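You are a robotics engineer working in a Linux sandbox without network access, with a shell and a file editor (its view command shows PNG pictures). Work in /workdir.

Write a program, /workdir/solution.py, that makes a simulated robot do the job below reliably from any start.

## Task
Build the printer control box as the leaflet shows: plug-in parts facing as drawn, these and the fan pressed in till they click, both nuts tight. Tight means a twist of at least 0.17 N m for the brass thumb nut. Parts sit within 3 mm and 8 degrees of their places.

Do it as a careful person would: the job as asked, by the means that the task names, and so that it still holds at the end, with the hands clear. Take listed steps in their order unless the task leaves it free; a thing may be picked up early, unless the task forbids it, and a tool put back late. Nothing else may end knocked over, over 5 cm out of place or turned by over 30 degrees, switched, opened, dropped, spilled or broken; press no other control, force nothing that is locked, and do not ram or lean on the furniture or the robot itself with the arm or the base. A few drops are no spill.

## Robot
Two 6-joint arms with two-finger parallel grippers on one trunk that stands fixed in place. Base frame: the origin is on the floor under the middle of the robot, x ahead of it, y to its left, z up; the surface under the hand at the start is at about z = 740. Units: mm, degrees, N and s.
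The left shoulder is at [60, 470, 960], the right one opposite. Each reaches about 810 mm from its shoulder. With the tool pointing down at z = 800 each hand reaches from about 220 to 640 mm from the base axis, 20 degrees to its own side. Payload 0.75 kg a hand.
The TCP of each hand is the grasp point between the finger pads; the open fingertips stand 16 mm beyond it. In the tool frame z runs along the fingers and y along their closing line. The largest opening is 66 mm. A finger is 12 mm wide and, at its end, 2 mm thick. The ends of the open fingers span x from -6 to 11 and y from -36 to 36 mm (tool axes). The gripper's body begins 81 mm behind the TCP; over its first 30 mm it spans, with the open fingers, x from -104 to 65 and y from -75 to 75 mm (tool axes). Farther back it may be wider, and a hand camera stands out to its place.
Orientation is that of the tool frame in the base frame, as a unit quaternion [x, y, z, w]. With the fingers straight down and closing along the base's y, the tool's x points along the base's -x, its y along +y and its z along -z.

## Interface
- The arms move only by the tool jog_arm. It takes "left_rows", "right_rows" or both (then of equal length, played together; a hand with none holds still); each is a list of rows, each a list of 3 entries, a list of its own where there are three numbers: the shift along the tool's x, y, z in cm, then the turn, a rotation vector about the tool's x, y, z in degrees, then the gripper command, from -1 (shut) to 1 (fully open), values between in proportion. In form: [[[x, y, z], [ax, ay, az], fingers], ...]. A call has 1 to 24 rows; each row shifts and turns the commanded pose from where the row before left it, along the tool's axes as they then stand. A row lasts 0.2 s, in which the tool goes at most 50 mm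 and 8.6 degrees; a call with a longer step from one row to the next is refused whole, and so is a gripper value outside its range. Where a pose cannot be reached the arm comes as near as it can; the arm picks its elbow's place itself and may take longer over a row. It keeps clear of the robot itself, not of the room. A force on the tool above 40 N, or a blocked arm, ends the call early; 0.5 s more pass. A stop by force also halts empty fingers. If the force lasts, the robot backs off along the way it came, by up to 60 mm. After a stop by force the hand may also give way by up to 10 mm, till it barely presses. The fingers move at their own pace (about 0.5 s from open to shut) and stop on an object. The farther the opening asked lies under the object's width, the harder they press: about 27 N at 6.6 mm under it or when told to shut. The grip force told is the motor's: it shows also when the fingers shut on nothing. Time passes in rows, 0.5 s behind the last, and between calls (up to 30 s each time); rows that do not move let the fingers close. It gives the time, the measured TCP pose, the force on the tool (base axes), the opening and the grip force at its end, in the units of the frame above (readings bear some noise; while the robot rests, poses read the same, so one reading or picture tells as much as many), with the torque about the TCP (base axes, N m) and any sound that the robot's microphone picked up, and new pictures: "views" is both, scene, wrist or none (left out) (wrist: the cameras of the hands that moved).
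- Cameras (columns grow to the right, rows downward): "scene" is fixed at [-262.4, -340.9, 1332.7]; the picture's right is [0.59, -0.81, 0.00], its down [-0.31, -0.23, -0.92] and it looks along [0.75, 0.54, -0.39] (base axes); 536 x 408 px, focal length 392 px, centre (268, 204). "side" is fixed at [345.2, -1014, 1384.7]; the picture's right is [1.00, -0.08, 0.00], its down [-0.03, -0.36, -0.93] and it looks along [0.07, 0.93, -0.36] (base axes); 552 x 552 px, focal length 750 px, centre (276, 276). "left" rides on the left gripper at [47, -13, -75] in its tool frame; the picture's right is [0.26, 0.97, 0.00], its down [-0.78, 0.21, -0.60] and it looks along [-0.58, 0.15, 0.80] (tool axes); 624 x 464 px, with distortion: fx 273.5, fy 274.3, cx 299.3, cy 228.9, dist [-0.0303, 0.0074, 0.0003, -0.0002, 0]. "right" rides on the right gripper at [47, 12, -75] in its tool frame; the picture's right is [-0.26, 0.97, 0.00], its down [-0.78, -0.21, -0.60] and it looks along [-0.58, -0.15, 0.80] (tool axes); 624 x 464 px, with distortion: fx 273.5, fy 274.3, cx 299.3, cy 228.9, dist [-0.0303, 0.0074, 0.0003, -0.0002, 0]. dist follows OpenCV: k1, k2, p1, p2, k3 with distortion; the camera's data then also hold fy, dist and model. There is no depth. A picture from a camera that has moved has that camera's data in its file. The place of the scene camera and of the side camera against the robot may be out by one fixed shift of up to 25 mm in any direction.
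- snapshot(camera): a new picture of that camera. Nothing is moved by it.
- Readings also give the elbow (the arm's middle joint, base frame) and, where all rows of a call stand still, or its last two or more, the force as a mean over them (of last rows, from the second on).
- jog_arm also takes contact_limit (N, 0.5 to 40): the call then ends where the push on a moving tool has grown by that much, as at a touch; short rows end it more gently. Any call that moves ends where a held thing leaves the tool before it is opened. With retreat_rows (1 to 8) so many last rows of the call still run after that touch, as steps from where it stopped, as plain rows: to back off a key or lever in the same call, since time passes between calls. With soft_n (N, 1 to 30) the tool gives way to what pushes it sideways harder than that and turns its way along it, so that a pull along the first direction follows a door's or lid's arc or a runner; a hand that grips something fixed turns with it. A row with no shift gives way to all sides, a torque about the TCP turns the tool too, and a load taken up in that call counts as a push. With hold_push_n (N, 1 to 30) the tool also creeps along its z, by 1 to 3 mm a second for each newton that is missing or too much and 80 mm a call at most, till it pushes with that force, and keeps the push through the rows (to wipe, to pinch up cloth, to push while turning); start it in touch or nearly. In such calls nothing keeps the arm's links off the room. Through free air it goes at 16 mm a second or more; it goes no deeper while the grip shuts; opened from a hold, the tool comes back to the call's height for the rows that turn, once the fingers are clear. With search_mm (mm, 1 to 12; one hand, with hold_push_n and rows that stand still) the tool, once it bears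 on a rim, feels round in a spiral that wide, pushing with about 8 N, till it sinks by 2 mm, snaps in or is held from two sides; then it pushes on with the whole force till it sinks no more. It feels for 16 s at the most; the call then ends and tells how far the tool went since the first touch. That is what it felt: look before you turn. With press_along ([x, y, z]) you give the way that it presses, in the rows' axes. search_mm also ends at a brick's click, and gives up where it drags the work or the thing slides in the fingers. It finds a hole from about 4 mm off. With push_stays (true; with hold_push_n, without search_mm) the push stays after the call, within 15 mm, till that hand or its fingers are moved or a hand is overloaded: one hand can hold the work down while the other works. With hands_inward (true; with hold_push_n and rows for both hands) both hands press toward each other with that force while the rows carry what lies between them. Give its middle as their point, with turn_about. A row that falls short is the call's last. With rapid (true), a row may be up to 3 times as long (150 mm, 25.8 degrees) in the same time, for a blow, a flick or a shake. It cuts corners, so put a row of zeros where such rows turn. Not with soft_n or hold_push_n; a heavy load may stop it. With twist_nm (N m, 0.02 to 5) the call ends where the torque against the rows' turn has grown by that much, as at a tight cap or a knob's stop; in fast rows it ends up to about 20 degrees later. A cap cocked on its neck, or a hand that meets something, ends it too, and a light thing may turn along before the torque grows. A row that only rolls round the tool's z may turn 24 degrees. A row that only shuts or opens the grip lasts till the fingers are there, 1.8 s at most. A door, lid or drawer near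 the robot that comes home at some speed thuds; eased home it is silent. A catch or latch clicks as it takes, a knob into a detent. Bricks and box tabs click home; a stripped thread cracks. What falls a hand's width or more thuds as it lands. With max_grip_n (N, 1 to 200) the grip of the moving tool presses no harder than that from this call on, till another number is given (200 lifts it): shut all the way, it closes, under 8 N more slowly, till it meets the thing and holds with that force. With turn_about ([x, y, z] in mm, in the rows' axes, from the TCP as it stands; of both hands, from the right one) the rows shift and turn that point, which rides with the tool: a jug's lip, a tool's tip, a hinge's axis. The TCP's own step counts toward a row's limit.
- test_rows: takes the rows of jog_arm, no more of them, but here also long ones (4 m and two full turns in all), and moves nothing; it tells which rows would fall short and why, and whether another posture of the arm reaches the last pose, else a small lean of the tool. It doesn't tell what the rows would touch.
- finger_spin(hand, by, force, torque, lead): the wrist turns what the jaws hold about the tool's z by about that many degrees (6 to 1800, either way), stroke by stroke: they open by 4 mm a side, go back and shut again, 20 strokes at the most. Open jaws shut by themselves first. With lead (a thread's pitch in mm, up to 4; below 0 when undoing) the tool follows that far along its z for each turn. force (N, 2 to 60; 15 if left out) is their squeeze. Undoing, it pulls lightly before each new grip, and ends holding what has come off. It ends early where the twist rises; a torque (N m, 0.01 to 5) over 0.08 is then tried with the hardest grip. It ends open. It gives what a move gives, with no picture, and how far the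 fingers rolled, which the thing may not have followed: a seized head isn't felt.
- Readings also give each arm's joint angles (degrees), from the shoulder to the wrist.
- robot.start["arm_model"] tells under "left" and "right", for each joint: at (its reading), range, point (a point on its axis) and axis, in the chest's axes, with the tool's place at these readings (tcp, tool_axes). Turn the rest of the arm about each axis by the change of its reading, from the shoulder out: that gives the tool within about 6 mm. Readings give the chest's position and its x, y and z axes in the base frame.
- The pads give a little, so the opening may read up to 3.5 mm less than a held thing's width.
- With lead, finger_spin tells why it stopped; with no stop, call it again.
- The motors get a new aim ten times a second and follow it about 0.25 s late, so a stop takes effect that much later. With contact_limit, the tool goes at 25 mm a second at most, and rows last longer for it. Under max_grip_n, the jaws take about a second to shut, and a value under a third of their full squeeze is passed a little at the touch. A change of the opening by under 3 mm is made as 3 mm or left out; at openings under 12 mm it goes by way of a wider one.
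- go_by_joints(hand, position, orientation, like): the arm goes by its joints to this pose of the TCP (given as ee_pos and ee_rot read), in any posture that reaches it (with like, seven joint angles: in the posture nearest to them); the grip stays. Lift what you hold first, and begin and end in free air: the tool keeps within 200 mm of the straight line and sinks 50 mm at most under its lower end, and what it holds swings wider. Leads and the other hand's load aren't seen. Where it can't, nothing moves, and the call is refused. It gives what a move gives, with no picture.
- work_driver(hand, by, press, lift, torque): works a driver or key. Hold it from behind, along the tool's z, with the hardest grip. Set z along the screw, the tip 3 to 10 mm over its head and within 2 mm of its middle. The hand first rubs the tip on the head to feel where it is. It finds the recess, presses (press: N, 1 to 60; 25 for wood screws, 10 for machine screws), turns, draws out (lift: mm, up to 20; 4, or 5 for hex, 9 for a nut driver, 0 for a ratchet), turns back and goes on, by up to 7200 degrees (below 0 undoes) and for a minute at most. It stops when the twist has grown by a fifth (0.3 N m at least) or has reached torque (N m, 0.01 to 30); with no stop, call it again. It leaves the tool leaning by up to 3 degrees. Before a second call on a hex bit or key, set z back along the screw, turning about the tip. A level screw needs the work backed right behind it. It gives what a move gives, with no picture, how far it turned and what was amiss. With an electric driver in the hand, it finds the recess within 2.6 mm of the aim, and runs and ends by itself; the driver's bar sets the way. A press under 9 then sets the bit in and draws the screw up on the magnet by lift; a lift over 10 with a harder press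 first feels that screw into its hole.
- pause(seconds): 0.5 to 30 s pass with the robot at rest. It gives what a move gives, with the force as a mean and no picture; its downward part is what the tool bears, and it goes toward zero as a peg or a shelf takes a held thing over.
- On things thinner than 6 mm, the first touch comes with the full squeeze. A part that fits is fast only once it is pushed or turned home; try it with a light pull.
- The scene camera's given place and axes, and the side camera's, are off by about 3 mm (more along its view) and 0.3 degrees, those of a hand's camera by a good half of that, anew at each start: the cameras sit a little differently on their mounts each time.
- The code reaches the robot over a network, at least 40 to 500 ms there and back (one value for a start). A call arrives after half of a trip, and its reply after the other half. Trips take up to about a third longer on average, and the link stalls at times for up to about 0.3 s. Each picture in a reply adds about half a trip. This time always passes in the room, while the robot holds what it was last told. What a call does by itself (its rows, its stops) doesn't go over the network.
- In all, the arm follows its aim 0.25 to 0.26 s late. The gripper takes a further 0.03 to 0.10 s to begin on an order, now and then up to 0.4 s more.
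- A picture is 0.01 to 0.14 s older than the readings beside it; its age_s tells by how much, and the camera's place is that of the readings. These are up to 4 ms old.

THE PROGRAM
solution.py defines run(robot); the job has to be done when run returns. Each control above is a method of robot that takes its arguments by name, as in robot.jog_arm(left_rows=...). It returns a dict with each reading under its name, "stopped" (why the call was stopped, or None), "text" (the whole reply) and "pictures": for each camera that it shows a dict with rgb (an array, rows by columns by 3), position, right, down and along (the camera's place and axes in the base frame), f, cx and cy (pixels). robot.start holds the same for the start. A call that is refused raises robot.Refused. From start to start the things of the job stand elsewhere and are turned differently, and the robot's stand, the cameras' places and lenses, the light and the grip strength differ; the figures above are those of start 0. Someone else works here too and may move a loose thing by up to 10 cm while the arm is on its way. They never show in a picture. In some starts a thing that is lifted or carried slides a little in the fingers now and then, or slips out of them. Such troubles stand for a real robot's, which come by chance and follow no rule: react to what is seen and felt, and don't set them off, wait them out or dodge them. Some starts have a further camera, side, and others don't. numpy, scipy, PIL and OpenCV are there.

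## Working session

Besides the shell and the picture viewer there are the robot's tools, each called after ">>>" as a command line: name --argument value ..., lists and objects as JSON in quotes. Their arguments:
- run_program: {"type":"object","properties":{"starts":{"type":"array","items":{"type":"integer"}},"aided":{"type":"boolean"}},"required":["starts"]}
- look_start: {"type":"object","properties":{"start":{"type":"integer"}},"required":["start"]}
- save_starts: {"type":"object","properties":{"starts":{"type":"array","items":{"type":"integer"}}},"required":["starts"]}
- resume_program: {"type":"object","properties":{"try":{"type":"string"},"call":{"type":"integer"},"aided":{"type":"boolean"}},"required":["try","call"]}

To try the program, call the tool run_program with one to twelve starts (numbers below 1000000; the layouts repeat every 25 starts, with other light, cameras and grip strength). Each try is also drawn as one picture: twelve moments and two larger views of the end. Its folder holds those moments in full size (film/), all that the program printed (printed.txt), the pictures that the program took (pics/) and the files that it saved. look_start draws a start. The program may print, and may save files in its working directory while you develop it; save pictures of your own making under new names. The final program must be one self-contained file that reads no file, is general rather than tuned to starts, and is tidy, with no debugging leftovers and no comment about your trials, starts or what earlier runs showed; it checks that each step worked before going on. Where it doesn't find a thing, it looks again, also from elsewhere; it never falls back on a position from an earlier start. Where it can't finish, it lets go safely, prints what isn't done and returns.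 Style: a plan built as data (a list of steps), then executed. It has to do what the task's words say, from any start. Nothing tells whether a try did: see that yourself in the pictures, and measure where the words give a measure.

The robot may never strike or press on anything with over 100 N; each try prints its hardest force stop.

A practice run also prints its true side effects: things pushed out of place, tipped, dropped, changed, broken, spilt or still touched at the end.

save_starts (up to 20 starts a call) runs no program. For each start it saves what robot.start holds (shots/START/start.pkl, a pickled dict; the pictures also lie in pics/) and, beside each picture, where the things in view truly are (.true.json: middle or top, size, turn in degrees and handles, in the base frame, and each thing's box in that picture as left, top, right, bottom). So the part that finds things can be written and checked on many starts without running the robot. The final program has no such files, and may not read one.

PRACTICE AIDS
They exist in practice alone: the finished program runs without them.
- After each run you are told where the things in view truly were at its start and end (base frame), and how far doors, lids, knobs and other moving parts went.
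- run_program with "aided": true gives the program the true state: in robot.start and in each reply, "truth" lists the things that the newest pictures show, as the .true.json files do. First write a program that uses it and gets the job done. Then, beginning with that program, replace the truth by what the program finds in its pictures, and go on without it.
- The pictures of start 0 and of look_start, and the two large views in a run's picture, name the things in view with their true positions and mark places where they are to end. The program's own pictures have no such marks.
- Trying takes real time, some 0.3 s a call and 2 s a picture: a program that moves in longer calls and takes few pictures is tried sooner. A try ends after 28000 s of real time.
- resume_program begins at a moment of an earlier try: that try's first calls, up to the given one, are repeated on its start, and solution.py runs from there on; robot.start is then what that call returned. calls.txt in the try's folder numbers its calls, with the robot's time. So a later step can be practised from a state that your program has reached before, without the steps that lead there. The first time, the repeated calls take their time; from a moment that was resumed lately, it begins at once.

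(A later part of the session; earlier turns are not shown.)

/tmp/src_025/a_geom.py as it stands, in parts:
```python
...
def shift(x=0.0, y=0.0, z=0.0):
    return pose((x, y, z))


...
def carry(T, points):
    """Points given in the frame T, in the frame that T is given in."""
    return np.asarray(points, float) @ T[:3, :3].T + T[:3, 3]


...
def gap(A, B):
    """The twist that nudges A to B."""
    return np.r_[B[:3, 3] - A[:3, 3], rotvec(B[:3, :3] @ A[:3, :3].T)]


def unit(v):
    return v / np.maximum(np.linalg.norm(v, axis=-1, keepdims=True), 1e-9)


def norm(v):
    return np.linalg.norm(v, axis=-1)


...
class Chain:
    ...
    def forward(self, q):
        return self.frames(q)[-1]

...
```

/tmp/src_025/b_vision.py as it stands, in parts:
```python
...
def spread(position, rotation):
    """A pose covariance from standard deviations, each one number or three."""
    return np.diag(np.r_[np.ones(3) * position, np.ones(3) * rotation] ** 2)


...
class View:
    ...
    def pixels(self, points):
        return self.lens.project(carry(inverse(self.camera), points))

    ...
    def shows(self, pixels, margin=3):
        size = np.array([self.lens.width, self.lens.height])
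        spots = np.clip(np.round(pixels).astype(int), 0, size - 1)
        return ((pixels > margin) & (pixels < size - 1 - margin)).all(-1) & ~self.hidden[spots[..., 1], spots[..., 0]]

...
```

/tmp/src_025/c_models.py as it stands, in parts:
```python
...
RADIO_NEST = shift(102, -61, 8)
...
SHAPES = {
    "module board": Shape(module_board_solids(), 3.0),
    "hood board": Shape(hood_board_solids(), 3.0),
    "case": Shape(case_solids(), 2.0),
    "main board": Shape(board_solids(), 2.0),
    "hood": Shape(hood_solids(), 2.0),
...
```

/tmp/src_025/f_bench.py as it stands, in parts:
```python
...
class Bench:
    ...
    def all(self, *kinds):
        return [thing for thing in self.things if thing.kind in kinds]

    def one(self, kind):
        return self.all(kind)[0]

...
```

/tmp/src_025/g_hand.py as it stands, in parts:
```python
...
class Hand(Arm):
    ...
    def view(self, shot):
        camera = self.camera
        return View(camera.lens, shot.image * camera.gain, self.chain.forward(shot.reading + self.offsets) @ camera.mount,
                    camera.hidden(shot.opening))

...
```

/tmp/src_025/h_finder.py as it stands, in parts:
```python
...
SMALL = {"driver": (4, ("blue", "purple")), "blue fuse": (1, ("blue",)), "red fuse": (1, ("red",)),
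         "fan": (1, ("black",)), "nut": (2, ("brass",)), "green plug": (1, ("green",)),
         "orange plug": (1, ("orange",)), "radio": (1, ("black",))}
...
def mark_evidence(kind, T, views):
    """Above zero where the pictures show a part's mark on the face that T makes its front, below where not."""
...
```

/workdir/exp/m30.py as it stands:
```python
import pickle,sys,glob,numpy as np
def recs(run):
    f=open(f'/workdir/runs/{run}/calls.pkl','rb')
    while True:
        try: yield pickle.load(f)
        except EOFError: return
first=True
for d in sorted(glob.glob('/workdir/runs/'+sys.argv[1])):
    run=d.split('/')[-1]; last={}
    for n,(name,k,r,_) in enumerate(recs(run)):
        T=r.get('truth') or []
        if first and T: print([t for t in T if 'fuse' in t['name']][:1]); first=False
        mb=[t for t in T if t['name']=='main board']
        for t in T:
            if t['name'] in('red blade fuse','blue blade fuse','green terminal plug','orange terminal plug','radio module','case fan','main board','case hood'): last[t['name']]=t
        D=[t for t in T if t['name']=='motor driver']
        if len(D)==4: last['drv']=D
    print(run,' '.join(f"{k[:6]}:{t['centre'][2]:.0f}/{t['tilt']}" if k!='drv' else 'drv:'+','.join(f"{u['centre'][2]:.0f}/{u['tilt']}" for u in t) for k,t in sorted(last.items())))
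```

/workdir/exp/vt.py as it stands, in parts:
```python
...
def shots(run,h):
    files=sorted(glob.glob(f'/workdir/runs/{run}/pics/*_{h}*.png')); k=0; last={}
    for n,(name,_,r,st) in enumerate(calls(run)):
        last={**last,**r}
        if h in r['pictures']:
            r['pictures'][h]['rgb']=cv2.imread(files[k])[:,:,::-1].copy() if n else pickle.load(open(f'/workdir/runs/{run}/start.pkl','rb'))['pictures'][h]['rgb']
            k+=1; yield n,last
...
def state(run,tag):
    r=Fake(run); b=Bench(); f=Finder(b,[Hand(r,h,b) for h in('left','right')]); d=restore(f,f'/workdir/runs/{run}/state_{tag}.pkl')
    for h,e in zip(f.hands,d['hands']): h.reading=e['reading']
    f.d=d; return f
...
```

>>> run_program --starts '[75,76,77,79,80,81,82,84,85,86]' --aided true

```text
start 75: the program ran to its end; ended at 2381 s after 1872 calls; force stops 0; side effects: none; picture: runs/025_start75/film.png
truly, at the start (base frame, mm): main board middle [474.0, 407.0, 767.0], turned -100.0 degrees; case hood middle [473.0, -165.0, 769.0], turned -109.0 degrees; motor driver middle [432.0, 511.0, 756.0], turned -63.0 degrees; motor driver middle [377.0, 510.0, 756.0], turned -111.0 degrees; motor driver middle [323.0, 507.0, 750.0], turned -168.0 degrees; motor driver middle [431.0, 299.0, 756.0], turned -3.0 degrees; red blade fuse middle [394.0, 324.0, 751.0], turned -92.0 degrees; blue blade fuse middle [324.0, 449.0, 743.0], turned -165.0 degrees; green terminal plug middle [481.0, 25.0, 754.0], turned 69.0 degrees; orange terminal plug middle [450.0, 2.0, 754.0], turned -110.0 degrees; radio module middle [357.0, 324.0, 762.0], turned -100.0 degrees; case fan middle [362.0, -82.0, 758.0], turned -95.0 degrees; brass thumb nut middle [357.0, -137.0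, 755.0], turned -95.0 degrees; brass thumb nut middle [352.0, -183.0, 755.0], turned -95.0 degrees; hood board middle [428.0, -85.0, 747.0], turned -95.0 degrees; control case middle [458.0, 160.0, 769.0], turned -90.0 degrees
truly, at the end (base frame, mm): main board middle [451.0, 156.0, 763.0], turned -90.0 degrees; case hood middle [452.0, 156.0, 778.0], turned -90.0 degrees; motor driver middle [483.0, 170.0, 765.0], turned -90.0 degrees; motor driver middle [483.0, 142.0, 765.0], turned -90.0 degrees; motor driver middle [483.0, 114.0, 765.0], turned -89.0 degrees; motor driver middle [483.0, 198.0, 765.0], turned -91.0 degrees; red blade fuse middle [420.0, 204.0, 764.0], turned 89.0 degrees; blue blade fuse middle [419.0, 180.0, 765.0], turned -91.0 degrees; green terminal plug middle [417.0, 148.0, 765.0], turned -90.0 degrees; orange terminal plug middle [417.0, 114.0, 765.0], turned -90.0 degrees; radio module middle [451.0, 201.0, 769.0], turned -91.0 degrees; case fan middle [452.0, 156.0, 799.0], turned 90.0 degrees; brass thumb nut middle [452.0, 239.0, 796.0], turned 138.0 degrees; brass thumb nut middle [451.0, 73.0, 796.0], turned -56.0 degrees; module board middle [435.0, 414.0, 748.0], turned -100.0 degrees; control case middle [452.0, 156.0, 769.0], turned -90.0 degrees
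Trying again to plug the radio into socket RADIO, as the radio was not where it had been.
Trying again to plug the green plug into socket POWER, as the green plug was not where it had been.
The control box is built.

start 76: the program ran to its end; ended at 2205 s after 1434 calls; force stops 0; side effects: none; picture: runs/025_start76/film.png
truly, at the start (base frame, mm): main board middle [548.0, 258.0, 766.0], turned -95.0 degrees; case hood middle [528.0, -155.0, 769.0], turned -85.0 degrees; motor driver middle [507.0, 378.0, 756.0], turned -113.0 degrees; motor driver middle [369.0, 386.0, 751.0], turned -178.0 degrees; motor driver middle [385.0, 327.0, 756.0], turned -135.0 degrees; motor driver middle [364.0, 218.0, 750.0], turned -163.0 degrees; red blade fuse middle [462.0, 246.0, 751.0], turned -147.0 degrees; green terminal plug middle [423.0, -99.0, 758.0], turned -89.0 degrees; orange terminal plug middle [480.0, -283.0, 754.0], turned 79.0 degrees; radio module middle [417.0, 213.0, 762.0], turned -90.0 degrees; case fan middle [425.0, -197.0, 758.0], turned -89.0 degrees; brass thumb nut middle [425.0, -252.0, 755.0], turned -89.0 degrees; brass thumb nut middle [527.0, -280.0, 755.0], turned 3.0 degrees; module board middle [478.0, 315.0, 748.0], turned -90.0 degrees; control case middle [508.0, 60.0, 769.0], turned -90.0 degrees; hood board middle [491.0, -193.0, 747.0], turned -89.0 degrees
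truly, at the end (base frame, mm): main board middle [501.0, 53.0, 763.0], turned -90.0 degrees; case hood middle [500.0, 53.0, 778.0], turned -90.0 degrees; motor driver middle [533.0, 40.0, 765.0], turned -90.0 degrees; motor driver middle [533.0, 12.0, 765.0], turned -90.0 degrees; motor driver middle [532.0, 68.0, 765.0], turned -89.0 degrees; motor driver middle [532.0, 96.0, 765.0], turned -90.0 degrees; green terminal plug middle [467.0, 45.0, 765.0], turned -89.0 degrees; orange terminal plug middle [467.0, 11.0, 765.0], turned -89.0 degrees; radio module middle [500.0, 98.0, 768.0], turned -90.0 degrees; case fan middle [500.0, 53.0, 799.0], turned -90.0 degrees; brass thumb nut middle [500.0, 136.0, 796.0], turned 155.0 degrees; brass thumb nut middle [500.0, -30.0, 796.0], turned -102.0 degrees; module board middle [480.0, 312.0, 748.0], turned -90.0 degrees; hood board middle [489.0, -194.0, 747.0], turned -89.0 degrees
The control box is built.

start 77: the program ran to its end; ended at 2140 s after 1625 calls; force stops 0; side effects: none; picture: runs/025_start77/film.png
truly, at the start (base frame, mm): main board middle [575.0, 394.0, 766.0], turned -140.0 degrees; case hood middle [588.0, -201.0, 769.0], turned -97.0 degrees; motor driver middle [527.0, 232.0, 756.0], turned 4.0 degrees; motor driver middle [578.0, 235.0, 756.0], turned -123.0 degrees; motor driver middle [437.0, 184.0, 748.0], turned -115.0 degrees; motor driver middle [428.0, 301.0, 756.0], turned 115.0 degrees; red blade fuse middle [584.0, 200.0, 747.0], turned -73.0 degrees; blue blade fuse middle [420.0, 227.0, 751.0], turned -143.0 degrees; green terminal plug middle [421.0, -249.0, 746.0], turned 79.0 degrees; orange terminal plug middle [471.0, -73.0, 754.0], turned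 -177.0 degrees; radio module middle [456.0, 225.0, 762.0], turned -87.0 degrees; case fan middle [487.0, -191.0, 758.0], turned -97.0 degrees; brass thumb nut middle [480.0, -246.0, 755.0], turned -97.0 degrees; brass thumb nut middle [474.0, -291.0, 755.0], turned -97.0 degrees; control case middle [558.0, 60.0, 769.0], turned -90.0 degrees; hood board middle [553.0, -197.0, 747.0], turned -97.0 degrees
truly, at the end (base frame, mm): main board middle [550.0, 51.0, 763.0], turned -90.0 degrees; case hood middle [550.0, 52.0, 778.0], turned -90.0 degrees; motor driver middle [582.0, 65.0, 765.0], turned -90.0 degrees; motor driver middle [582.0, 9.0, 765.0], turned -90.0 degrees; motor driver middle [582.0, 93.0, 765.0], turned -91.0 degrees; motor driver middle [582.0, 37.0, 765.0], turned -91.0 degrees; blue blade fuse middle [518.0, 75.0, 765.0], turned 89.0 degrees; green terminal plug middle [516.0, 44.0, 765.0], turned -90.0 degrees; orange terminal plug middle [516.0, 9.0, 765.0], turned -90.0 degrees; radio module middle [550.0, 96.0, 768.0], turned -91.0 degrees; case fan middle [550.0, 52.0, 799.0], turned 0.0 degrees; brass thumb nut middle [550.0, 134.0, 796.0], turned -41.0 degrees; brass thumb nut middle [549.0, -32.0, 796.0], turned -115.0 degrees; module board middle [511.0, 330.0, 748.0], turned -87.0 degrees; hood board middle [551.0, -198.0, 747.0], turned -97.0 degrees
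The control box is built.

start 79: the program ran to its end; ended at 2527 s after 1687 calls; force stops 0; side effects: none; picture: runs/025_start79/film.png
truly, at the start (base frame, mm): main board middle [490.0, 388.0, 767.0], turned -81.0 degrees; case hood middle [474.0, -156.0, 769.0], turned -98.0 degrees; motor driver middle [345.0, 436.0, 756.0], turned 127.0 degrees; motor driver middle [365.0, 323.0, 756.0], turned -157.0 degrees; motor driver middle [386.0, 406.0, 758.0], turned -81.0 degrees; motor driver middle [329.0, 373.0, 749.0], turned 168.0 degrees; red blade fuse middle [353.0, 266.0, 743.0], turned -86.0 degrees; blue blade fuse middle [419.0, 350.0, 751.0], turned 108.0 degrees; green terminal plug middle [397.0, -10.0, 750.0], turned -138.0 degrees; orange terminal plug middle [327.0, -102.0, 746.0], turned 175.0 degrees; radio module middle [406.0, 272.0, 762.0], turned -81.0 degrees; case fan middle [357.0, -152.0, 758.0], turned -104.0 degrees; brass thumb nut middle [365.0, -199.0, 755.0], turned -98.0 degrees; brass thumb nut middle [366.0, -89.0, 755.0], turned -110.0 degrees; control case middle [458.0, 110.0, 769.0], turned -90.0 degrees; hood board middle [439.0, -151.0, 747.0], turned -98.0 degrees
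truly, at the end (base frame, mm): main board middle [452.0, 106.0, 763.0], turned -90.0 degrees; case hood middle [452.0, 106.0, 778.0], turned -90.0 degrees; case fan middle [452.0, 106.0, 799.0], turned 0.0 degrees; brass thumb nut middle [451.0, 23.0, 796.0], turned 122.0 degrees; brass thumb nut middle [453.0, 189.0, 796.0], turned -9.0 degrees; module board middle [451.0, 381.0, 748.0], turned -81.0 degrees; hood board middle [439.0, -151.0, 747.0], turned -98.0 degrees; control case middle [452.0, 106.0, 769.0], turned -90.0 degrees
Trying again to plug the blue fuse into socket 15A, as the blue fuse was not where it had been.
The control box is built.

start 80: the program ran to its end; ended at 2360 s after 1778 calls; force stops 0; side effects: none; picture: runs/025_start80/film.png
truly, at the start (base frame, mm): main board middle [598.0, 312.0, 767.0], turned -84.0 degrees; case hood middle [564.0, -195.0, 769.0], turned -90.0 degrees; motor driver middle [413.0, 317.0, 749.0], turned -121.0 degrees; motor driver middle [558.0, 418.0, 756.0], turned -44.0 degrees; motor driver middle [422.0, 177.0, 748.0], turned -89.0 degrees; motor driver middle [430.0, 419.0, 756.0], turned 37.0 degrees; red blade fuse middle [502.0, 411.0, 751.0], turned -62.0 degrees; blue blade fuse middle [449.0, 292.0, 751.0], turned 15.0 degrees; green terminal plug middle [432.0, -94.0, 754.0], turned 147.0 degrees; orange terminal plug middle [475.0, -71.0, 754.0], turned 91.0 degrees; radio module middle [467.0, 213.0, 762.0], turned -90.0 degrees; case fan middle [422.0, -155.0, 756.0], turned -97.0 degrees; brass thumb nut middle [421.0, -237.0, 751.0], turned -81.0 degrees; brass thumb nut middle [462.0, -299.0, 755.0], turned -90.0 degrees; module board middle [528.0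, 315.0, 748.0], turned -90.0 degrees; control case middle [558.0, 60.0, 769.0], turned -90.0 degrees
truly, at the end (base frame, mm): main board middle [551.0, 52.0, 763.0], turned -90.0 degrees; case hood middle [552.0, 53.0, 778.0], turned -90.0 degrees; motor driver middle [583.0, 10.0, 765.0], turned -88.0 degrees; motor driver middle [583.0, 38.0, 765.0], turned -90.0 degrees; motor driver middle [583.0, 66.0, 765.0], turned -90.0 degrees; case fan middle [552.0, 53.0, 799.0], turned -180.0 degrees; brass thumb nut middle [552.0, -31.0, 796.0], turned 168.0 degrees; brass thumb nut middle [551.0, 135.0, 796.0], turned 135.0 degrees; module board middle [528.0, 315.0, 748.0], turned -90.0 degrees; hood board middle [528.0, -195.0, 747.0], turned -90.0 degrees
Trying again to plug the radio into socket RADIO, as the radio was not where it had been.
Trying again to plug the blue fuse into socket 15A, as the blue fuse was not where it had been.
The control box is built.

start 81: the program ran to its end; ended at 3497 s after 2124 calls; force stops 0; side effects: none; picture: runs/025_start81/film.png
truly, at the start (base frame, mm): main board middle [589.0, 350.0, 767.0], turned -97.0 degrees; case hood middle [564.0, -145.0, 769.0], turned -90.0 degrees; motor driver middle [550.0, 241.0, 751.0], turned -96.0 degrees; motor driver middle [448.0, 342.0, 756.0], turned -177.0 degrees; motor driver middle [451.0, 253.0, 756.0], turned -124.0 degrees; motor driver middle [496.0, 459.0, 756.0], turned -11.0 degrees; red blade fuse middle [509.0, 316.0, 751.0], turned 12.0 degrees; blue blade fuse middle [504.0, 369.0, 751.0], turned 2.0 degrees; green terminal plug middle [438.0, -9.0, 746.0], turned 0.0 degrees; orange terminal plug middle [433.0, -53.0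, 754.0], turned -144.0 degrees; radio module middle [481.0, 271.0, 762.0], turned -87.0 degrees; case fan middle [462.0, -148.0, 758.0], turned -90.0 degrees; brass thumb nut middle [415.0, -211.0, 752.0], turned -86.0 degrees; brass thumb nut middle [462.0, -249.0, 755.0], turned -90.0 degrees; module board middle [537.0, 375.0, 748.0], turned -87.0 degrees; hood board middle [528.0, -145.0, 747.0], turned -90.0 degrees
truly, at the end (base frame, mm): main board middle [553.0, 103.0, 763.0], turned -89.0 degrees; case hood middle [553.0, 104.0, 778.0], turned -90.0 degrees; motor driver middle [585.0, 89.0, 765.0], turned -90.0 degrees; motor driver middle [585.0, 117.0, 765.0], turned -89.0 degrees; motor driver middle [584.0, 145.0, 765.0], turned -90.0 degrees; red blade fuse middle [520.0, 151.0, 764.0], turned 90.0 degrees; green terminal plug middle [519.0, 95.0, 765.0], turned -90.0 degrees; orange terminal plug middle [519.0, 61.0, 765.0], turned -90.0 degrees; case fan middle [553.0, 104.0, 799.0], turned 180.0 degrees; brass thumb nut middle [553.0, 21.0, 796.0], turned 3.0 degrees; brass thumb nut middle [552.0, 187.0, 796.0], turned 170.0 degrees; module board middle [538.0, 375.0, 748.0], turned -87.0 degrees; hood board middle [528.0, -145.0, 747.0], turned -90.0 degrees
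Trying again to plug the red fuse into socket 10A, as the red fuse was not where it had been.
The control box is built.

start 82: the program ran to its end; ended at 1963 s after 1432 calls; force stops 0; side effects: none; picture: runs/025_start82/film.png
truly, at the start (base frame, mm): main board middle [523.0, 305.0, 767.0], turned -92.0 degrees; case hood middle [535.0, -189.0, 769.0], turned -87.0 degrees; motor driver middle [427.0, 408.0, 758.0], turned -92.0 degrees; motor driver middle [387.0, 300.0, 756.0], turned -160.0 degrees; motor driver middle [373.0, 343.0, 749.0], turned 175.0 degrees; motor driver middle [450.0, 359.0, 756.0], turned -4.0 degrees; red blade fuse middle [467.0, 217.0, 751.0], turned 73.0 degrees; blue blade fuse middle [390.0, 225.0, 751.0], turned 71.0 degrees; green terminal plug middle [419.0, -70.0, 754.0], turned 166.0 degrees; orange terminal plug middle [372.0, -86.0, 746.0], turned 91.0 degrees; radio module middle [418.0, 208.0, 762.0], turned -92.0 degrees; case fan middle [390.0, -194.0, 756.0], turned 59.0 degrees; brass thumb nut middle [436.0, -252.0, 755.0], turned -87.0 degrees; brass thumb nut middle [438.0, -298.0, 755.0], turned -87.0 degrees; module board middle [483.0, 307.0, 748.0], turned -92.0 degrees; hood board middle [499.0, -191.0, 747.0], turned -87.0 degrees
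truly, at the end (base frame, mm): main board middle [498.0, 55.0, 763.0], turned -90.0 degrees; case hood middle [499.0, 56.0, 778.0], turned -90.0 degrees; motor driver middle [530.0, 97.0, 765.0], turned -90.0 degrees; motor driver middle [530.0, 41.0, 765.0], turned -90.0 degrees; motor driver middle [530.0, 69.0, 765.0], turned -90.0 degrees; motor driver middle [531.0, 13.0, 765.0], turned -89.0 degrees; red blade fuse middle [467.0, 103.0, 765.0], turned 90.0 degrees; blue blade fuse middle [467.0, 79.0, 764.0], turned 90.0 degrees; green terminal plug middle [464.0, 47.0, 765.0], turned -91.0 degrees; orange terminal plug middle [465.0, 13.0, 765.0], turned -89.0 degrees; radio module middle [498.0, 100.0, 768.0], turned -90.0 degrees; case fan middle [499.0, 56.0, 799.0], turned -1.0 degrees; brass thumb nut middle [499.0, 139.0, 796.0], turned 52.0 degrees; brass thumb nut middle [498.0, -27.0, 796.0], turned -68.0 degrees; module board middle [482.0, 308.0, 748.0], turned -93.0 degrees; hood board middle [499.0, -190.0, 747.0], turned -87.0 degrees
The control box is built.

start 84: the program ran to its end; ended at 2276 s after 1724 calls; force stops 0; side effects: none; picture: runs/025_start84/film.png
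truly, at the start (base frame, mm): main board middle [535.0, 442.0, 764.0], turned 116.0 degrees; case hood middle [514.0, -145.0, 769.0], turned -90.0 degrees; motor driver middle [489.0, 228.0, 748.0], turned -133.0 degrees; motor driver middle [385.0, 278.0, 756.0], turned 139.0 degrees; motor driver middle [444.0, 329.0, 756.0], turned 170.0 degrees; motor driver middle [395.0, 465.0, 756.0], turned -11.0 degrees; red blade fuse middle [443.0, 263.0, 751.0], turned 46.0 degrees; blue blade fuse middle [486.0, 274.0, 751.0], turned 58.0 degrees; green terminal plug middle [437.0, -56.0, 754.0], turned -86.0 degrees; orange terminal plug middle [399.0, -188.0, 754.0], turned 134.0 degrees; radio module middle [417.0, 263.0, 762.0], turned -90.0 degrees; case fan middle [367.0, -135.0, 755.0], turned -16.0 degrees; brass thumb nut middle [459.0, -11.0, 750.0], turned -72.0 degrees; brass thumb nut middle [412.0, -249.0, 755.0], turned -90.0 degrees; module board middle [478.0, 365.0, 748.0], turned -90.0 degrees; hood board middle [478.0, -145.0, 747.0], turned -90.0 degrees
truly, at the end (base frame, mm): main board middle [499.0, 105.0, 763.0], turned -90.0 degrees; case hood middle [500.0, 106.0, 778.0], turned -90.0 degrees; motor driver middle [531.0, 147.0, 765.0], turned -89.0 degrees; motor driver middle [531.0, 119.0, 765.0], turned -90.0 degrees; motor driver middle [531.0, 91.0, 765.0], turned -90.0 degrees; red blade fuse middle [467.0, 153.0, 764.0], turned 90.0 degrees; green terminal plug middle [465.0, 97.0, 765.0], turned -90.0 degrees; orange terminal plug middle [465.0, 63.0, 765.0], turned -90.0 degrees; case fan middle [500.0, 106.0, 799.0], turned -90.0 degrees; brass thumb nut middle [498.0, 188.0, 796.0], turned 50.0 degrees; brass thumb nut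 middle [499.0, 22.0, 796.0], turned 90.0 degrees; module board middle [479.0, 364.0, 748.0], turned -89.0 degrees; hood board middle [478.0, -145.0, 747.0], turned -90.0 degrees
Trying again to plug the radio into socket RADIO, as the radio was not where it had been.
Trying again to plug the radio into socket RADIO, as the radio was not where it had been.
Trying again to plug the radio into socket RADIO, as the radio was caught in the box.
Trying again to set a nut on the left stud, as the right arm was stopped on its way.
Trying again to set a nut on the left stud, as the nut slipped out of the fingers.
The control box is built.

start 85: the program ran to its end; ended at 2270 s after 1684 calls; force stops 0; side effects: none; picture: runs/025_start85/film.png
truly, at the start (base frame, mm): main board middle [482.0, 300.0, 767.0], turned -89.0 degrees; case hood middle [492.0, -204.0, 769.0], turned -90.0 degrees; motor driver middle [381.0, 398.0, 758.0], turned -89.0 degrees; motor driver middle [388.0, 250.0, 756.0], turned -49.0 degrees; motor driver middle [482.0, 200.0, 756.0], turned -91.0 degrees; motor driver middle [448.0, 419.0, 756.0], turned -44.0 degrees; blue blade fuse middle [443.0, 196.0, 751.0], turned 67.0 degrees; green terminal plug middle [413.0, -62.0, 746.0], turned -4.0 degrees; orange terminal plug middle [341.0, -129.0, 746.0], turned 160.0 degrees; radio module middle [382.0, 197.0, 762.0], turned -89.0 degrees; case fan middle [390.0, -207.0, 758.0], turned -90.0 degrees; brass thumb nut middle [390.0, -262.0, 755.0], turned -90.0 degrees; brass thumb nut middle [437.0, -327.0, 755.0], turned 32.0 degrees; module board middle [442.0, 299.0, 748.0], turned -89.0 degrees; hood board middle [456.0, -204.0, 747.0], turned -90.0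 degrees; control case middle [458.0, 60.0, 769.0], turned -90.0 degrees
truly, at the end (base frame, mm): main board middle [453.0, 57.0, 763.0], turned -90.0 degrees; case hood middle [454.0, 57.0, 778.0], turned 90.0 degrees; green terminal plug middle [419.0, 49.0, 765.0], turned -90.0 degrees; case fan middle [454.0, 57.0, 799.0], turned -90.0 degrees; brass thumb nut middle [454.0, 140.0, 796.0], turned 170.0 degrees; brass thumb nut middle [453.0, -26.0, 796.0], turned 155.0 degrees; module board middle [441.0, 298.0, 748.0], turned -89.0 degrees; hood board middle [456.0, -205.0, 747.0], turned -90.0 degrees
Trying again to plug the radio into socket RADIO, as the radio was not gripped.
The control box is built.

start 86: the program ran to its end; ended at 2676 s after 1769 calls; force stops 0; side effects: none; picture: runs/025_start86/film.png
truly, at the start (base frame, mm): main board middle [569.0, 319.0, 767.0], turned -89.0 degrees; case hood middle [589.0, -260.0, 769.0], turned 114.0 degrees; motor driver middle [468.0, 416.0, 758.0], turned -89.0 degrees; motor driver middle [421.0, 344.0, 752.0], turned 168.0 degrees; motor driver middle [429.0, 299.0, 756.0], turned 63.0 degrees; motor driver middle [484.0, 260.0, 756.0], turned 58.0 degrees; red blade fuse middle [441.0, 265.0, 751.0], turned 14.0 degrees; blue blade fuse middle [555.0, 418.0, 751.0], turned -37.0 degrees; green terminal plug middle [423.0, -273.0, 750.0], turned 157.0 degrees; orange terminal plug middle [442.0, -72.0, 750.0], turned -14.0 degrees; radio module middle [471.0, 215.0, 762.0], turned -89.0 degrees; case fan middle [455.0, -207.0, 758.0], turned -80.0 degrees; brass thumb nut middle [464.0, -261.0, 755.0], turned -80.0 degrees; brass thumb nut middle [492.0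, -92.0, 755.0], turned 180.0 degrees; module board middle [529.0, 318.0, 748.0], turned -89.0 degrees; hood board middle [519.0, -193.0, 747.0], turned -80.0 degrees
truly, at the end (base frame, mm): main board middle [551.0, 52.0, 763.0], turned -89.0 degrees; case hood middle [550.0, 53.0, 778.0], turned -89.0 degrees; motor driver middle [582.0, 95.0, 765.0], turned -89.0 degrees; motor driver middle [583.0, 11.0, 765.0], turned -89.0 degrees; motor driver middle [582.0, 67.0, 765.0], turned -89.0 degrees; motor driver middle [583.0, 39.0, 765.0], turned -88.0 degrees; red blade fuse middle [517.0, 100.0, 765.0], turned 91.0 degrees; green terminal plug middle [517.0, 44.0, 765.0], turned -88.0 degrees; orange terminal plug middle [517.0, 10.0, 765.0], turned -89.0 degrees; radio module middle [549.0, 97.0, 768.0], turned -89.0 degrees; case fan middle [550.0, 53.0, 800.0], turned 1.0 degrees; brass thumb nut middle [552.0, -31.0, 796.0], turned 157.0 degrees; brass thumb nut middle [548.0, 135.0, 796.0], turned 15.0 degrees; module board middle [531.0, 318.0, 748.0], turned -89.0 degrees; hood board middle [519.0, -195.0, 747.0], turned -80.0 degrees
Trying again to plug the radio into socket RADIO, as the radio was not where it had been.
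Trying again to plug the blue fuse into socket 15A, as the blue fuse was not where it had been.
Trying again to plug the orange plug into socket HEAT, as the right hand met something on its way.
The control box is built.
```

```bash
cd /workdir; python3 sm.py '025_*' | cut -c1-300; python3 exp/m30.py '025_*' | tail -10
```

```text
## 025_start75
#409 s5 driver w2 SLID w1 e-0.3 r0.3 r0.3 e4.2 snap
#653 s7 radio w1 #684TRB:radio was not where it had been; w1 e3.4 snap
#1011 s10 green w3 #1033TRB:green plug was not where it had been; w2 w2 w1 e0.5 snap
#1805 s17 fan w1 SLID e6.8 snap [#1872 68min]
## 025_start76 [#1434 62min]
## 025_start77 [#1625 61min]
## 025_start79
#785 s9 blue w3 #802TRB:blue fuse was not where it had been; w2 w1 e0.2 r4.9 snap [#1687 69min]
## 025_start80
#214 s2 main w1 SLID e7.3
#629 s7 radio w1 #649TRB:radio was not where it had been; w1 e0.9 snap
#785 s9 blue w2 w1 #835TRB:blue fuse was not where it had been; w3 w2 w1 e-0.0 r3.8 snap
#1507 s15 nut w1 SLID e4.5 [#1778 67min]
## 025_start81
#286 s2 main w1 SLID e6.9
#336 s3 driver w2 w1 e-1.0 r-0.1 r-0.3 e-2.3 r-0.4 r-0.4 e-2.2 r-0.1 r-0.3 e-2.4 r-0.2 r-0.0 e3.3 snap pht
#941 s8 red w2 w1 #995TRB:red fuse was not where it had been; w3 w2 w1 e0.8 snap
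#1759 s15 nut w2 SLID w1 e4.8
#2019 s17 fan w2 w1 SLID e6.9 snap [#2124 94min]
## 025_start82 [#1432 56min]
## 025_start84
#695 s7 radio w1 #734TRB:radio was not where it had been; w2 #774TRB:radio was not where it had been; w2 r3.5 #822TRB:radio was caught in box; w1 e3.1 snap
#955 s9 blue w2 SLID w1 e1.6 snap
#1256 s13 nut w2 #1274STOP:the held thing left the tool; the comma #1274TRB:right arm was stopped on its way; #1288TRB:nut slipped out of fingers; w1 e4.3 [#1724 66min]
## 025_start85
#616 s7 radio w2 #664TRB:radio was not gripped; w1 e1.9 snap
#1614 s17 fan w1 SLID e6.8 snap [#1684 67min]
## 025_start86
#561 s7 radio w2 #587TRB:radio was not where it had been; w1 e1.8 snap
#747 s9 blue w2 w1 #803TRB:blue fuse was not where it had been; w3 w2 w2 w1 e-0.8 r3.8 snap
#1060 s11 orange w3 #1070TRB:right hand met something on its way; w3 w2 w1 e1.7 snap [#1769 74min]
025_start75 blue b:765/0 case f:799/0 case h:778/0 drv:765/0,765/0,765/0,765/0 green :765/1 main b:763/0 orange:765/0 radio :769/0 red bl:764/2
025_start76 blue b:764/0 case f:799/0 case h:778/0 drv:765/0,765/0,765/0,765/0 green :765/1 main b:763/0 orange:765/0 radio :768/0 red bl:764/1
025_start77 blue b:765/0 case f:799/0 case h:778/0 drv:765/0,765/0,765/0,765/0 green :765/1 main b:763/0 orange:765/0 radio :768/0 red bl:764/1
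025_start79 blue b:764/0 case f:799/0 case h:778/0 drv:765/0,765/0,765/0,765/0 green :765/1 main b:763/0 orange:765/0 radio :769/0 red bl:764/0
025_start80 blue b:764/0 case f:799/0 case h:778/0 drv:765/0,765/0,765/0,765/0 green :765/1 main b:763/0 orange:765/1 radio :768/0 red bl:764/0
025_start81 blue b:764/1 case f:799/0 case h:778/0 drv:765/0,765/0,765/0,765/0 green :765/1 main b:763/0 orange:765/0 radio :768/0 red bl:764/0
025_start82 blue b:764/0 case f:799/0 case h:778/0 drv:765/0,765/0,765/0,765/0 green :765/0 main b:763/0 orange:765/1 radio :768/0 red bl:765/3
025_start84 blue b:764/0 case f:799/0 case h:778/0 drv:765/0,765/0,765/0,765/0 green :765/1 main b:763/0 orange:765/0 radio :768/0 red bl:764/0
025_start85 blue b:764/1 case f:799/0 case h:778/0 drv:765/0,765/0,765/0,765/0 green :765/1 main b:763/0 orange:765/0 radio :768/0 red bl:764/0
025_start86 blue b:764/0 case f:800/0 case h:778/0 drv:765/0,765/0,765/0,765/0 green :765/2 main b:763/0 orange:765/0 radio :768/0 red bl:765/0
```

```bash
cd /workdir && for s in 75 76 77 79 80 81 82 84 85 86; do echo "== $s"; grep -E " nest |front radio|see radio|way radio|TROUBLE the radio" runs/025_start$s/log.txt | cut -c1-110; grep -B2 "front radio" runs/025_start$s/log.txt | grep "search radio"; done
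```

```text
== 75
#168 nest 0.67 0.57 0.86 [0.4 -0.3 -0.2 -0.2 0.2 1. ]
#184 front radio [-6.8 -15.3] 4
#653 way radio 166 25.87 [('left', 23, 25, 54, [455, 332, 751], 90)] 17
#657 see radio 0.56 0.92 [0.9 3.7 0.8 -2.5 -3. -1.2] 6.87
#664 see radio 0.50 0.88 [0.3 -0.2 0.1 -1.2 -0.6 -0. ] 6.65
#677 nest 0.64 0.84 0.01 [1.4 -0.9 0.6 -0.4 0.3 -0.2]
#684 front radio [6.4 -6.4] 2
#684 TROUBLE the radio was not where it had been
#688 way radio 0 0.00 [('left', 21, 0, 0, [347, 207, 753], 0)] 2
#692 see radio 0.90 0.50 [-1.8 0.1 1. 0. -1. 0.3] -1.04
#697 see radio 0.84 0.50 [-0.4 0.4 0.4 0.3 -0.3 0.4] -0.93
#171 search radio [352. 328. 755.] [('radio', 0.4, 0.55, 162)]
== 76
#193 nest 0.66 0.68 0.88 [3. 0.4 -0.1 0.4 0.4 -0.2]
#196 front radio [6. 0.] 1
#608 way radio 0 0.00 [('left', 21, 0, 0, [353, 102, 753], 0)] 2
#612 see radio 0.72 0.87 [0.7 -0.5 0.7 -0.4 0.3 0.7] -0.71
#617 see radio 0.71 0.87 [0.1 0.2 0.3 -0.3 0.1 0.3] -0.63
#193 search radio [420. 208. 755.] [('radio', 0.66, 0.68, 288)]
== 77
#189 nest 0.48 0.63 0.88 [0.5 -4.9 0.5 1.2 0.6 -0.6]
#200 front radio [7.3 0. ] 1
#666 way radio 0 0.00 [('left', 21, 0, 0, [409, 108, 753], 0)] 2
#670 see radio 0.68 0.86 [-0.1 0.6 0.2 -0.5 0.4 -0.1] -0.20
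#674 see radio 0.66 0.83 [0. -0.2 0.4 -0.1 0.2 -0.2] -0.45
== 79
#178 nest 0.76 0.60 0.87 [1.1 0.2 0.1 0.1 -0.8 0.7]
#191 front radio [7.3 -6.6] 2
#630 way radio 0 0.00 [('left', 21, 0, 0, [346, 155, 753], 0)] 2
#634 see radio 0.69 0.90 [2.5 -0.2 -0.8 1.9 -1.1 -1.2] 1.00
#639 see radio 0.69 0.91 [-0.4 -0.7 -0.1 -0.9 2.1 0.5] 0.51
#184 search radio [404. 272. 755.] [('radio', 0.76, 0.6, 226)]
== 80
#185 nest 0.61 0.71 0.78 [0.2 -0.5 -1.4 -0.3 -0.2 -2.1]
#194 front radio [-6.7 0. ] 1
#629 way radio 49 1.03 [('left', 21, 42, 10, [406, 106, 753], 0)] 2
#633 see radio 0.00 0.00 [-0.3 -0.7 -0.2 0. -0.1 0. ] -16.36
#646 nest 0.69 0.75 0.29 [-0.4 -0.4 -0.4 0.3 -0.2 0.4]
#649 front radio [6.5 0. ] 1
#649 TROUBLE the radio was not where it had been
#653 way radio 0 0.00 [('left', 21, 0, 0, [406, 104, 753], 0)] 2
#658 see radio 0.72 0.91 [0.7 0.5 0.1 -0.3 1.3 0. ] -0.13
#663 see radio 0.67 0.89 [0.1 0.1 0.3 0. 0.2 0. ] -0.31
#191 search radio [604. 312. 764.9] [('radio', 0.44, 0.79, 542)]
== 81
#183 nest 0.70 0.54 0.92 [1.2 -0.1 -0.8 -0.1 -0.9 0.1]
#259 nest 0.72 0.62 0.81 [1.5 -0.3 -0.8 0.5 0.1 0.3]
#266 front radio [-6.5 7. ] 2
#895 way radio 8 0.03 [('left', 21, 8, 0, [396, 156, 753], 0)] 2
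#899 see radio 0.81 0.76 [1.6 -2.5 -0.3 1.6 -3.9 -1.6] 0.00
#906 see radio 0.68 0.61 [-0.5 0.2 -0.2 0.6 0.4 -0.2] 0.11
#259 search radio [476. 272. 755.] [('radio', 0.55, 0.63, 181)]
== 82
#178 nest 0.64 0.70 0.02 [0.7 -1.9 0.6 0.8 0.5 -0.3]
#183 front radio [6.5 0. ] 1
#528 way radio 0 0.00 [('left', 21, 0, 0, [348, 104, 753], 0)] 2
#532 see radio 0.72 0.88 [-0.4 1. -0.1 -0.4 0.4 0.5] 0.02
#538 see radio 0.66 0.90 [0.1 0.2 0.2 -0.2 0.1 0.3] -0.20
== 84
#209 nest 0.75 0.66 0.93 [1. -0.9 -0.7 0.4 -0.2 1.1]
#235 front radio [-6. -14.1] 3
#695 way radio 77 6.49 [('left', 1, 48, 29, [351, 156, 753], 0)] 2
#699 see radio 0.31 0.43 [-1.5 -2.2 -0.3 4.2 0.3 -0.5] 0.13
#712 nest 0.71 0.58 0.90 [2.1 -2.6 0.4 0.2 -0.3 -0.8]
#734 front radio [0. 8.6] 1
#734 TROUBLE the radio was not where it had been
#738 way radio 93 15.80 [('right', 21, 1, 4, [354, -28, 742], 90), ('left', 21, 50, 39, [350, 155, 753], 0)] 4
#743 see radio 0.38 0.60 [1. 0.7 1. -1.2 0.9 -1.1] -6.10
#748 see radio 0.34 0.56 [-0.5 1.8 0.4 0.3 -0.8 2. ] -6.51
#762 nest 0.74 0.54 0.82 [3.4 -2.5 -0. 0.3 -0.4 -0.4]
#774 front radio [0. -8.3] 2
#774 TROUBLE the radio was not where it had been
#778 way radio 89 12.91 [('left', 21, 2, 0, [460, 90, 743], 90), ('left', 21, 54, 35, [351, 155, 753], 0)] 97
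#782 see radio 0.47 0.74 [0.3 2.2 -3.2 -3.8 0. -2. ] 3.56
#787 see radio 0.52 0.80 [-0.3 1.5 -0.7 -0.9 -0. 0.1] 2.60
#815 nest 0.60 0.72 0.09 [3.1 -4.1 -0.3 -0.3 0.2 -0.9]
#822 front radio [6.7 -6.6] 2
#822 TROUBLE the radio was caught in the box
#826 way radio 0 0.00 [('left', 21, 0, 0, [349, 155, 753], 0)] 2
#831 see radio 0.80 0.88 [0.1 0.8 0.2 0.2 0.6 0.5] -0.25
#838 see radio 0.73 0.89 [0.3 0. 0.3 -0.1 -0. -0. ] -0.44
#226 search radio [416. 464. 755.] [('radio', 0.47, 0.61, 136)]
#731 search radio [524. -144. 788.] [('radio', 0.77, 0.8, 364)]
#768 search radio [348. 92. 760.6] [('radio', 0.43, 0.76, 537)]
== 85
#179 nest 0.45 0.72 0.91 [3.3 0.1 0.4 -0.4 0.6 179.7]
#198 front radio [0. -7.6] 1
#616 way radio 92 16.86 [('right', 21, 32, 35, [453, 67, 743], 90), ('left', 21, 49, 40, [350, 102, 753], 0)] 
#621 see radio 0.39 0.95 [3.4 -1.3 2.6 -0.2 0.6 -0.4] -2.50
#628 see radio 0.37 1.00 [-1.1 0.5 -0.7 0.2 0. 0.1] -0.62
#651 nest 0.35 0.66 0.18 [-5.5 -1.2 -9.3 0.3 -0.7 0.3]
#664 front radio [6.1 -6.8] 2
#664 TROUBLE the radio was not gripped
#668 way radio 24 0.22 [('left', 21, 19, 4, [350, 103, 753], 0)] 2
#673 see radio 0.93 0.93 [-0.2 -0. 0.8 -1.1 1.9 0.2] -0.69
#678 see radio 0.96 0.95 [0.1 -0.1 0.1 -0.1 0.1 0.1] -0.39
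#195 search radio [508. -192. 787.8] [('radio', 0.64, 0.81, 426)]
#657 search radio [376. 196. 755.] [('radio', 0.67, 0.79, 277)]
== 86
#169 nest 0.73 0.63 0.92 [-0.3 -1.7 1.2 -0.2 0.4 -0.9]
#203 front radio [-5.4 -12.2] 3
#561 way radio 23 13.06 [('right', 1, 14, 10, [388, -63, 740], 0), ('left', 21, 14, 14, [398, 108, 753], 0)] 5
#566 see radio 0.19 0.49 [1.3 1.9 -0.5 -0.4 -0. 3.4] 17.40
#580 nest 0.77 0.68 0.81 [0.6 -0.8 -0.5 -0.1 0.4 -0.9]
#587 front radio [6.1 -6.5] 2
#587 TROUBLE the radio was not where it had been
#591 way radio 0 0.00 [('left', 21, 0, 0, [398, 108, 753], 0)] 2
#596 see radio 0.75 0.87 [0.7 0.2 0.2 -0.2 0.8 0.7] -0.21
#600 see radio 0.67 0.90 [0.3 -0.4 0.4 -0. 0. -0.1] -0.54
#193 search radio [440. -108. 755.] [('radio', 0.45, 0.62, 170)]
#580 search radio [468. 220. 755.] [('radio', 0.77, 0.68, 313)]
```

```bash
cd /workdir && export OMP_NUM_THREADS=1; grep -n "def fit" -A6 src/b_vision.py | head -30; cat > exp/m46.py <<'EOF'
exec(open('/workdir/ld.py').read())
for p in sorted(glob.glob('/workdir/runs/02[245]*/state_1.pkl')):
    run=p.split('/')[-2]; f=state(run,1); B=f.bench.one('module board'); out=run[:3]+run[9:]+':'
    for name,N in(('T',B.T@RADIO_NEST),('E',B.T@shift(68.5,-61,8)),('E',B.T@shift(35,-61,8))):
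        if name=='E' and any(norm(t.middle-carry(N,(0,0,10)))<25 for t in f.bench.all(*SMALL)): continue
        out+=' '+name
        for sh in f.shots[14:]:
            cam=sh.hand.chain.forward(sh.reading+sh.hand.offsets)@sh.hand.camera.mount; d=cam[:3,3]-carry(N,(0,0,14)); fa=-N[:3,1]@unit(d)
            if norm(d)<175 and fa>0.5:
                v=sh.hand.view(sh)
                if not v.shows(v.pixels(carry(N,SHAPES['radio'].corners))).all(): continue
                fit=v.fit(SHAPES['radio'],N,spread(2.5,3),(14,9,5,3,2,2))
                out+=f" [{mark_evidence('radio',fit.T,[v])/fa:.1f} e{fit.edges*100:.0f} c{fit.colours*100:.0f} d{norm(gap(N,fit.T)[:3]):.0f}]"
    print(out)
EOF
python3 exp/m46.py
```

```text
296:    def fit(self, shape, T, covariance, reaches=(8, 5, 3, 2, 2), start=None):
297-        """Slides the shape onto the picture: first by colours, at two pixels and less by edges."""
298-        back = inverse(self.camera)
299-        expected, prior = back @ T, np.linalg.inv(turned(covariance, back))
300-        local = expected if start is None else back @ start
301-        for reach in reaches:
302-            points, pixels, normals, flanks = self.outline(shape, local)
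--
328:    def fit_closely(self, shape, T, covariance, reaches=(8, 5, 3, 2, 2)):
329-        """The best of a fit by colours and of some by edges alone, which shade and glare cannot mislead."""
330-        def score(fit):
331-            miss = gap(T, fit.T)
332-            return fit.edges + fit.colours / 2 - miss @ np.linalg.solve(covariance, miss) / 70
333-
334-        starts = [pose(step * self.camera[:3, 1]) @ T for step in (-2.4, -1.2, 0, 1.2, 2.4)]
02210: T [1.0 e72 c42 d1]
02225: T [1.0 e74 c37 d2] E [1.1 e20 c45 d11] E
02227: T [1.0 e64 c45 d4] [0.9 e74 c52 d3] E [-1.0 e29 c49 d7] [-1.0 e8 c28 d7] E [-1.0 e8 c24 d7] [-0.8 e23 c42 d6]
02229: T [0.9 e72 c38 d1] E [-1.0 e11 c30 d8] E [-1.1 e21 c29 d6]
0223: T [0.9 e69 c41 d2] E [-1.0 e14 c24 d7] E [-1.0 e7 c25 d8]
02236: T E
0225: T [1.0 e78 c33 d1] E [-1.0 e12 c30 d6]
0226: T [1.0 e76 c46 d1] [0.9 e77 c52 d2] E [-1.0 e21 c27 d6] E [-0.8 e17 c31 d5]
0227: T [0.9 e73 c54 d2] E [-1.0 e14 c24 d5] E [-1.1 e11 c25 d5]
0228: T [1.0 e62 c42 d1] E [-1.0 e10 c29 d5] E
02428: T [1.0 e80 c47 d1] E E [-1.1 e13 c28 d8]
02430: T [0.9 e68 c42 d1] E [-1.0 e9 c23 d5]
02433: T [1.0 e76 c48 d2] E E [-1.0 e10 c28 d8]
02434: T [0.9 e69 c47 d2] E E
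02435: T [0.9 e76 c44 d1]
02450: T [0.9 e69 c47 d1] E [-1.0 e12 c24 d5] E [-1.0 e11 c30 d5]
02456: T [1.0 e73 c38 d1] [0.9 e75 c49 d2] E [-1.0 e17 c27 d6] E [-0.7 e18 c28 d4] [-1.0 e10 c32 d5]
02461: T E
02575: T [-0.4 e60 c49 d4] [1.0 e74 c44 d1] [1.0 e75 c45 d1] E [-1.0 e8 c31 d7] [-1.0 e12 c29 d6] [-1.0 e14 c29 d5] E [-1.1 e8 c24 d5] [-1.1 e7 c24 d7]
02576: T [1.0 e75 c45 d3] E [-0.8 e20 c33 d6] E [-0.7 e18 c35 d6]
02577: T [1.0 e72 c45 d5] E E
02579: T [1.0 e87 c43 d1] [1.0 e78 c35 d1] E [-1.0 e24 c30 d5] E
02580: T E
02581: T [1.0 e51 c48 d1] E [-1.0 e14 c26 d1] E [-1.0 e15 c25 d6]
02582: T [0.9 e74 c49 d1] E E
02584: T E E
02585: T
02586: T [1.0 e76 c38 d3] E
```

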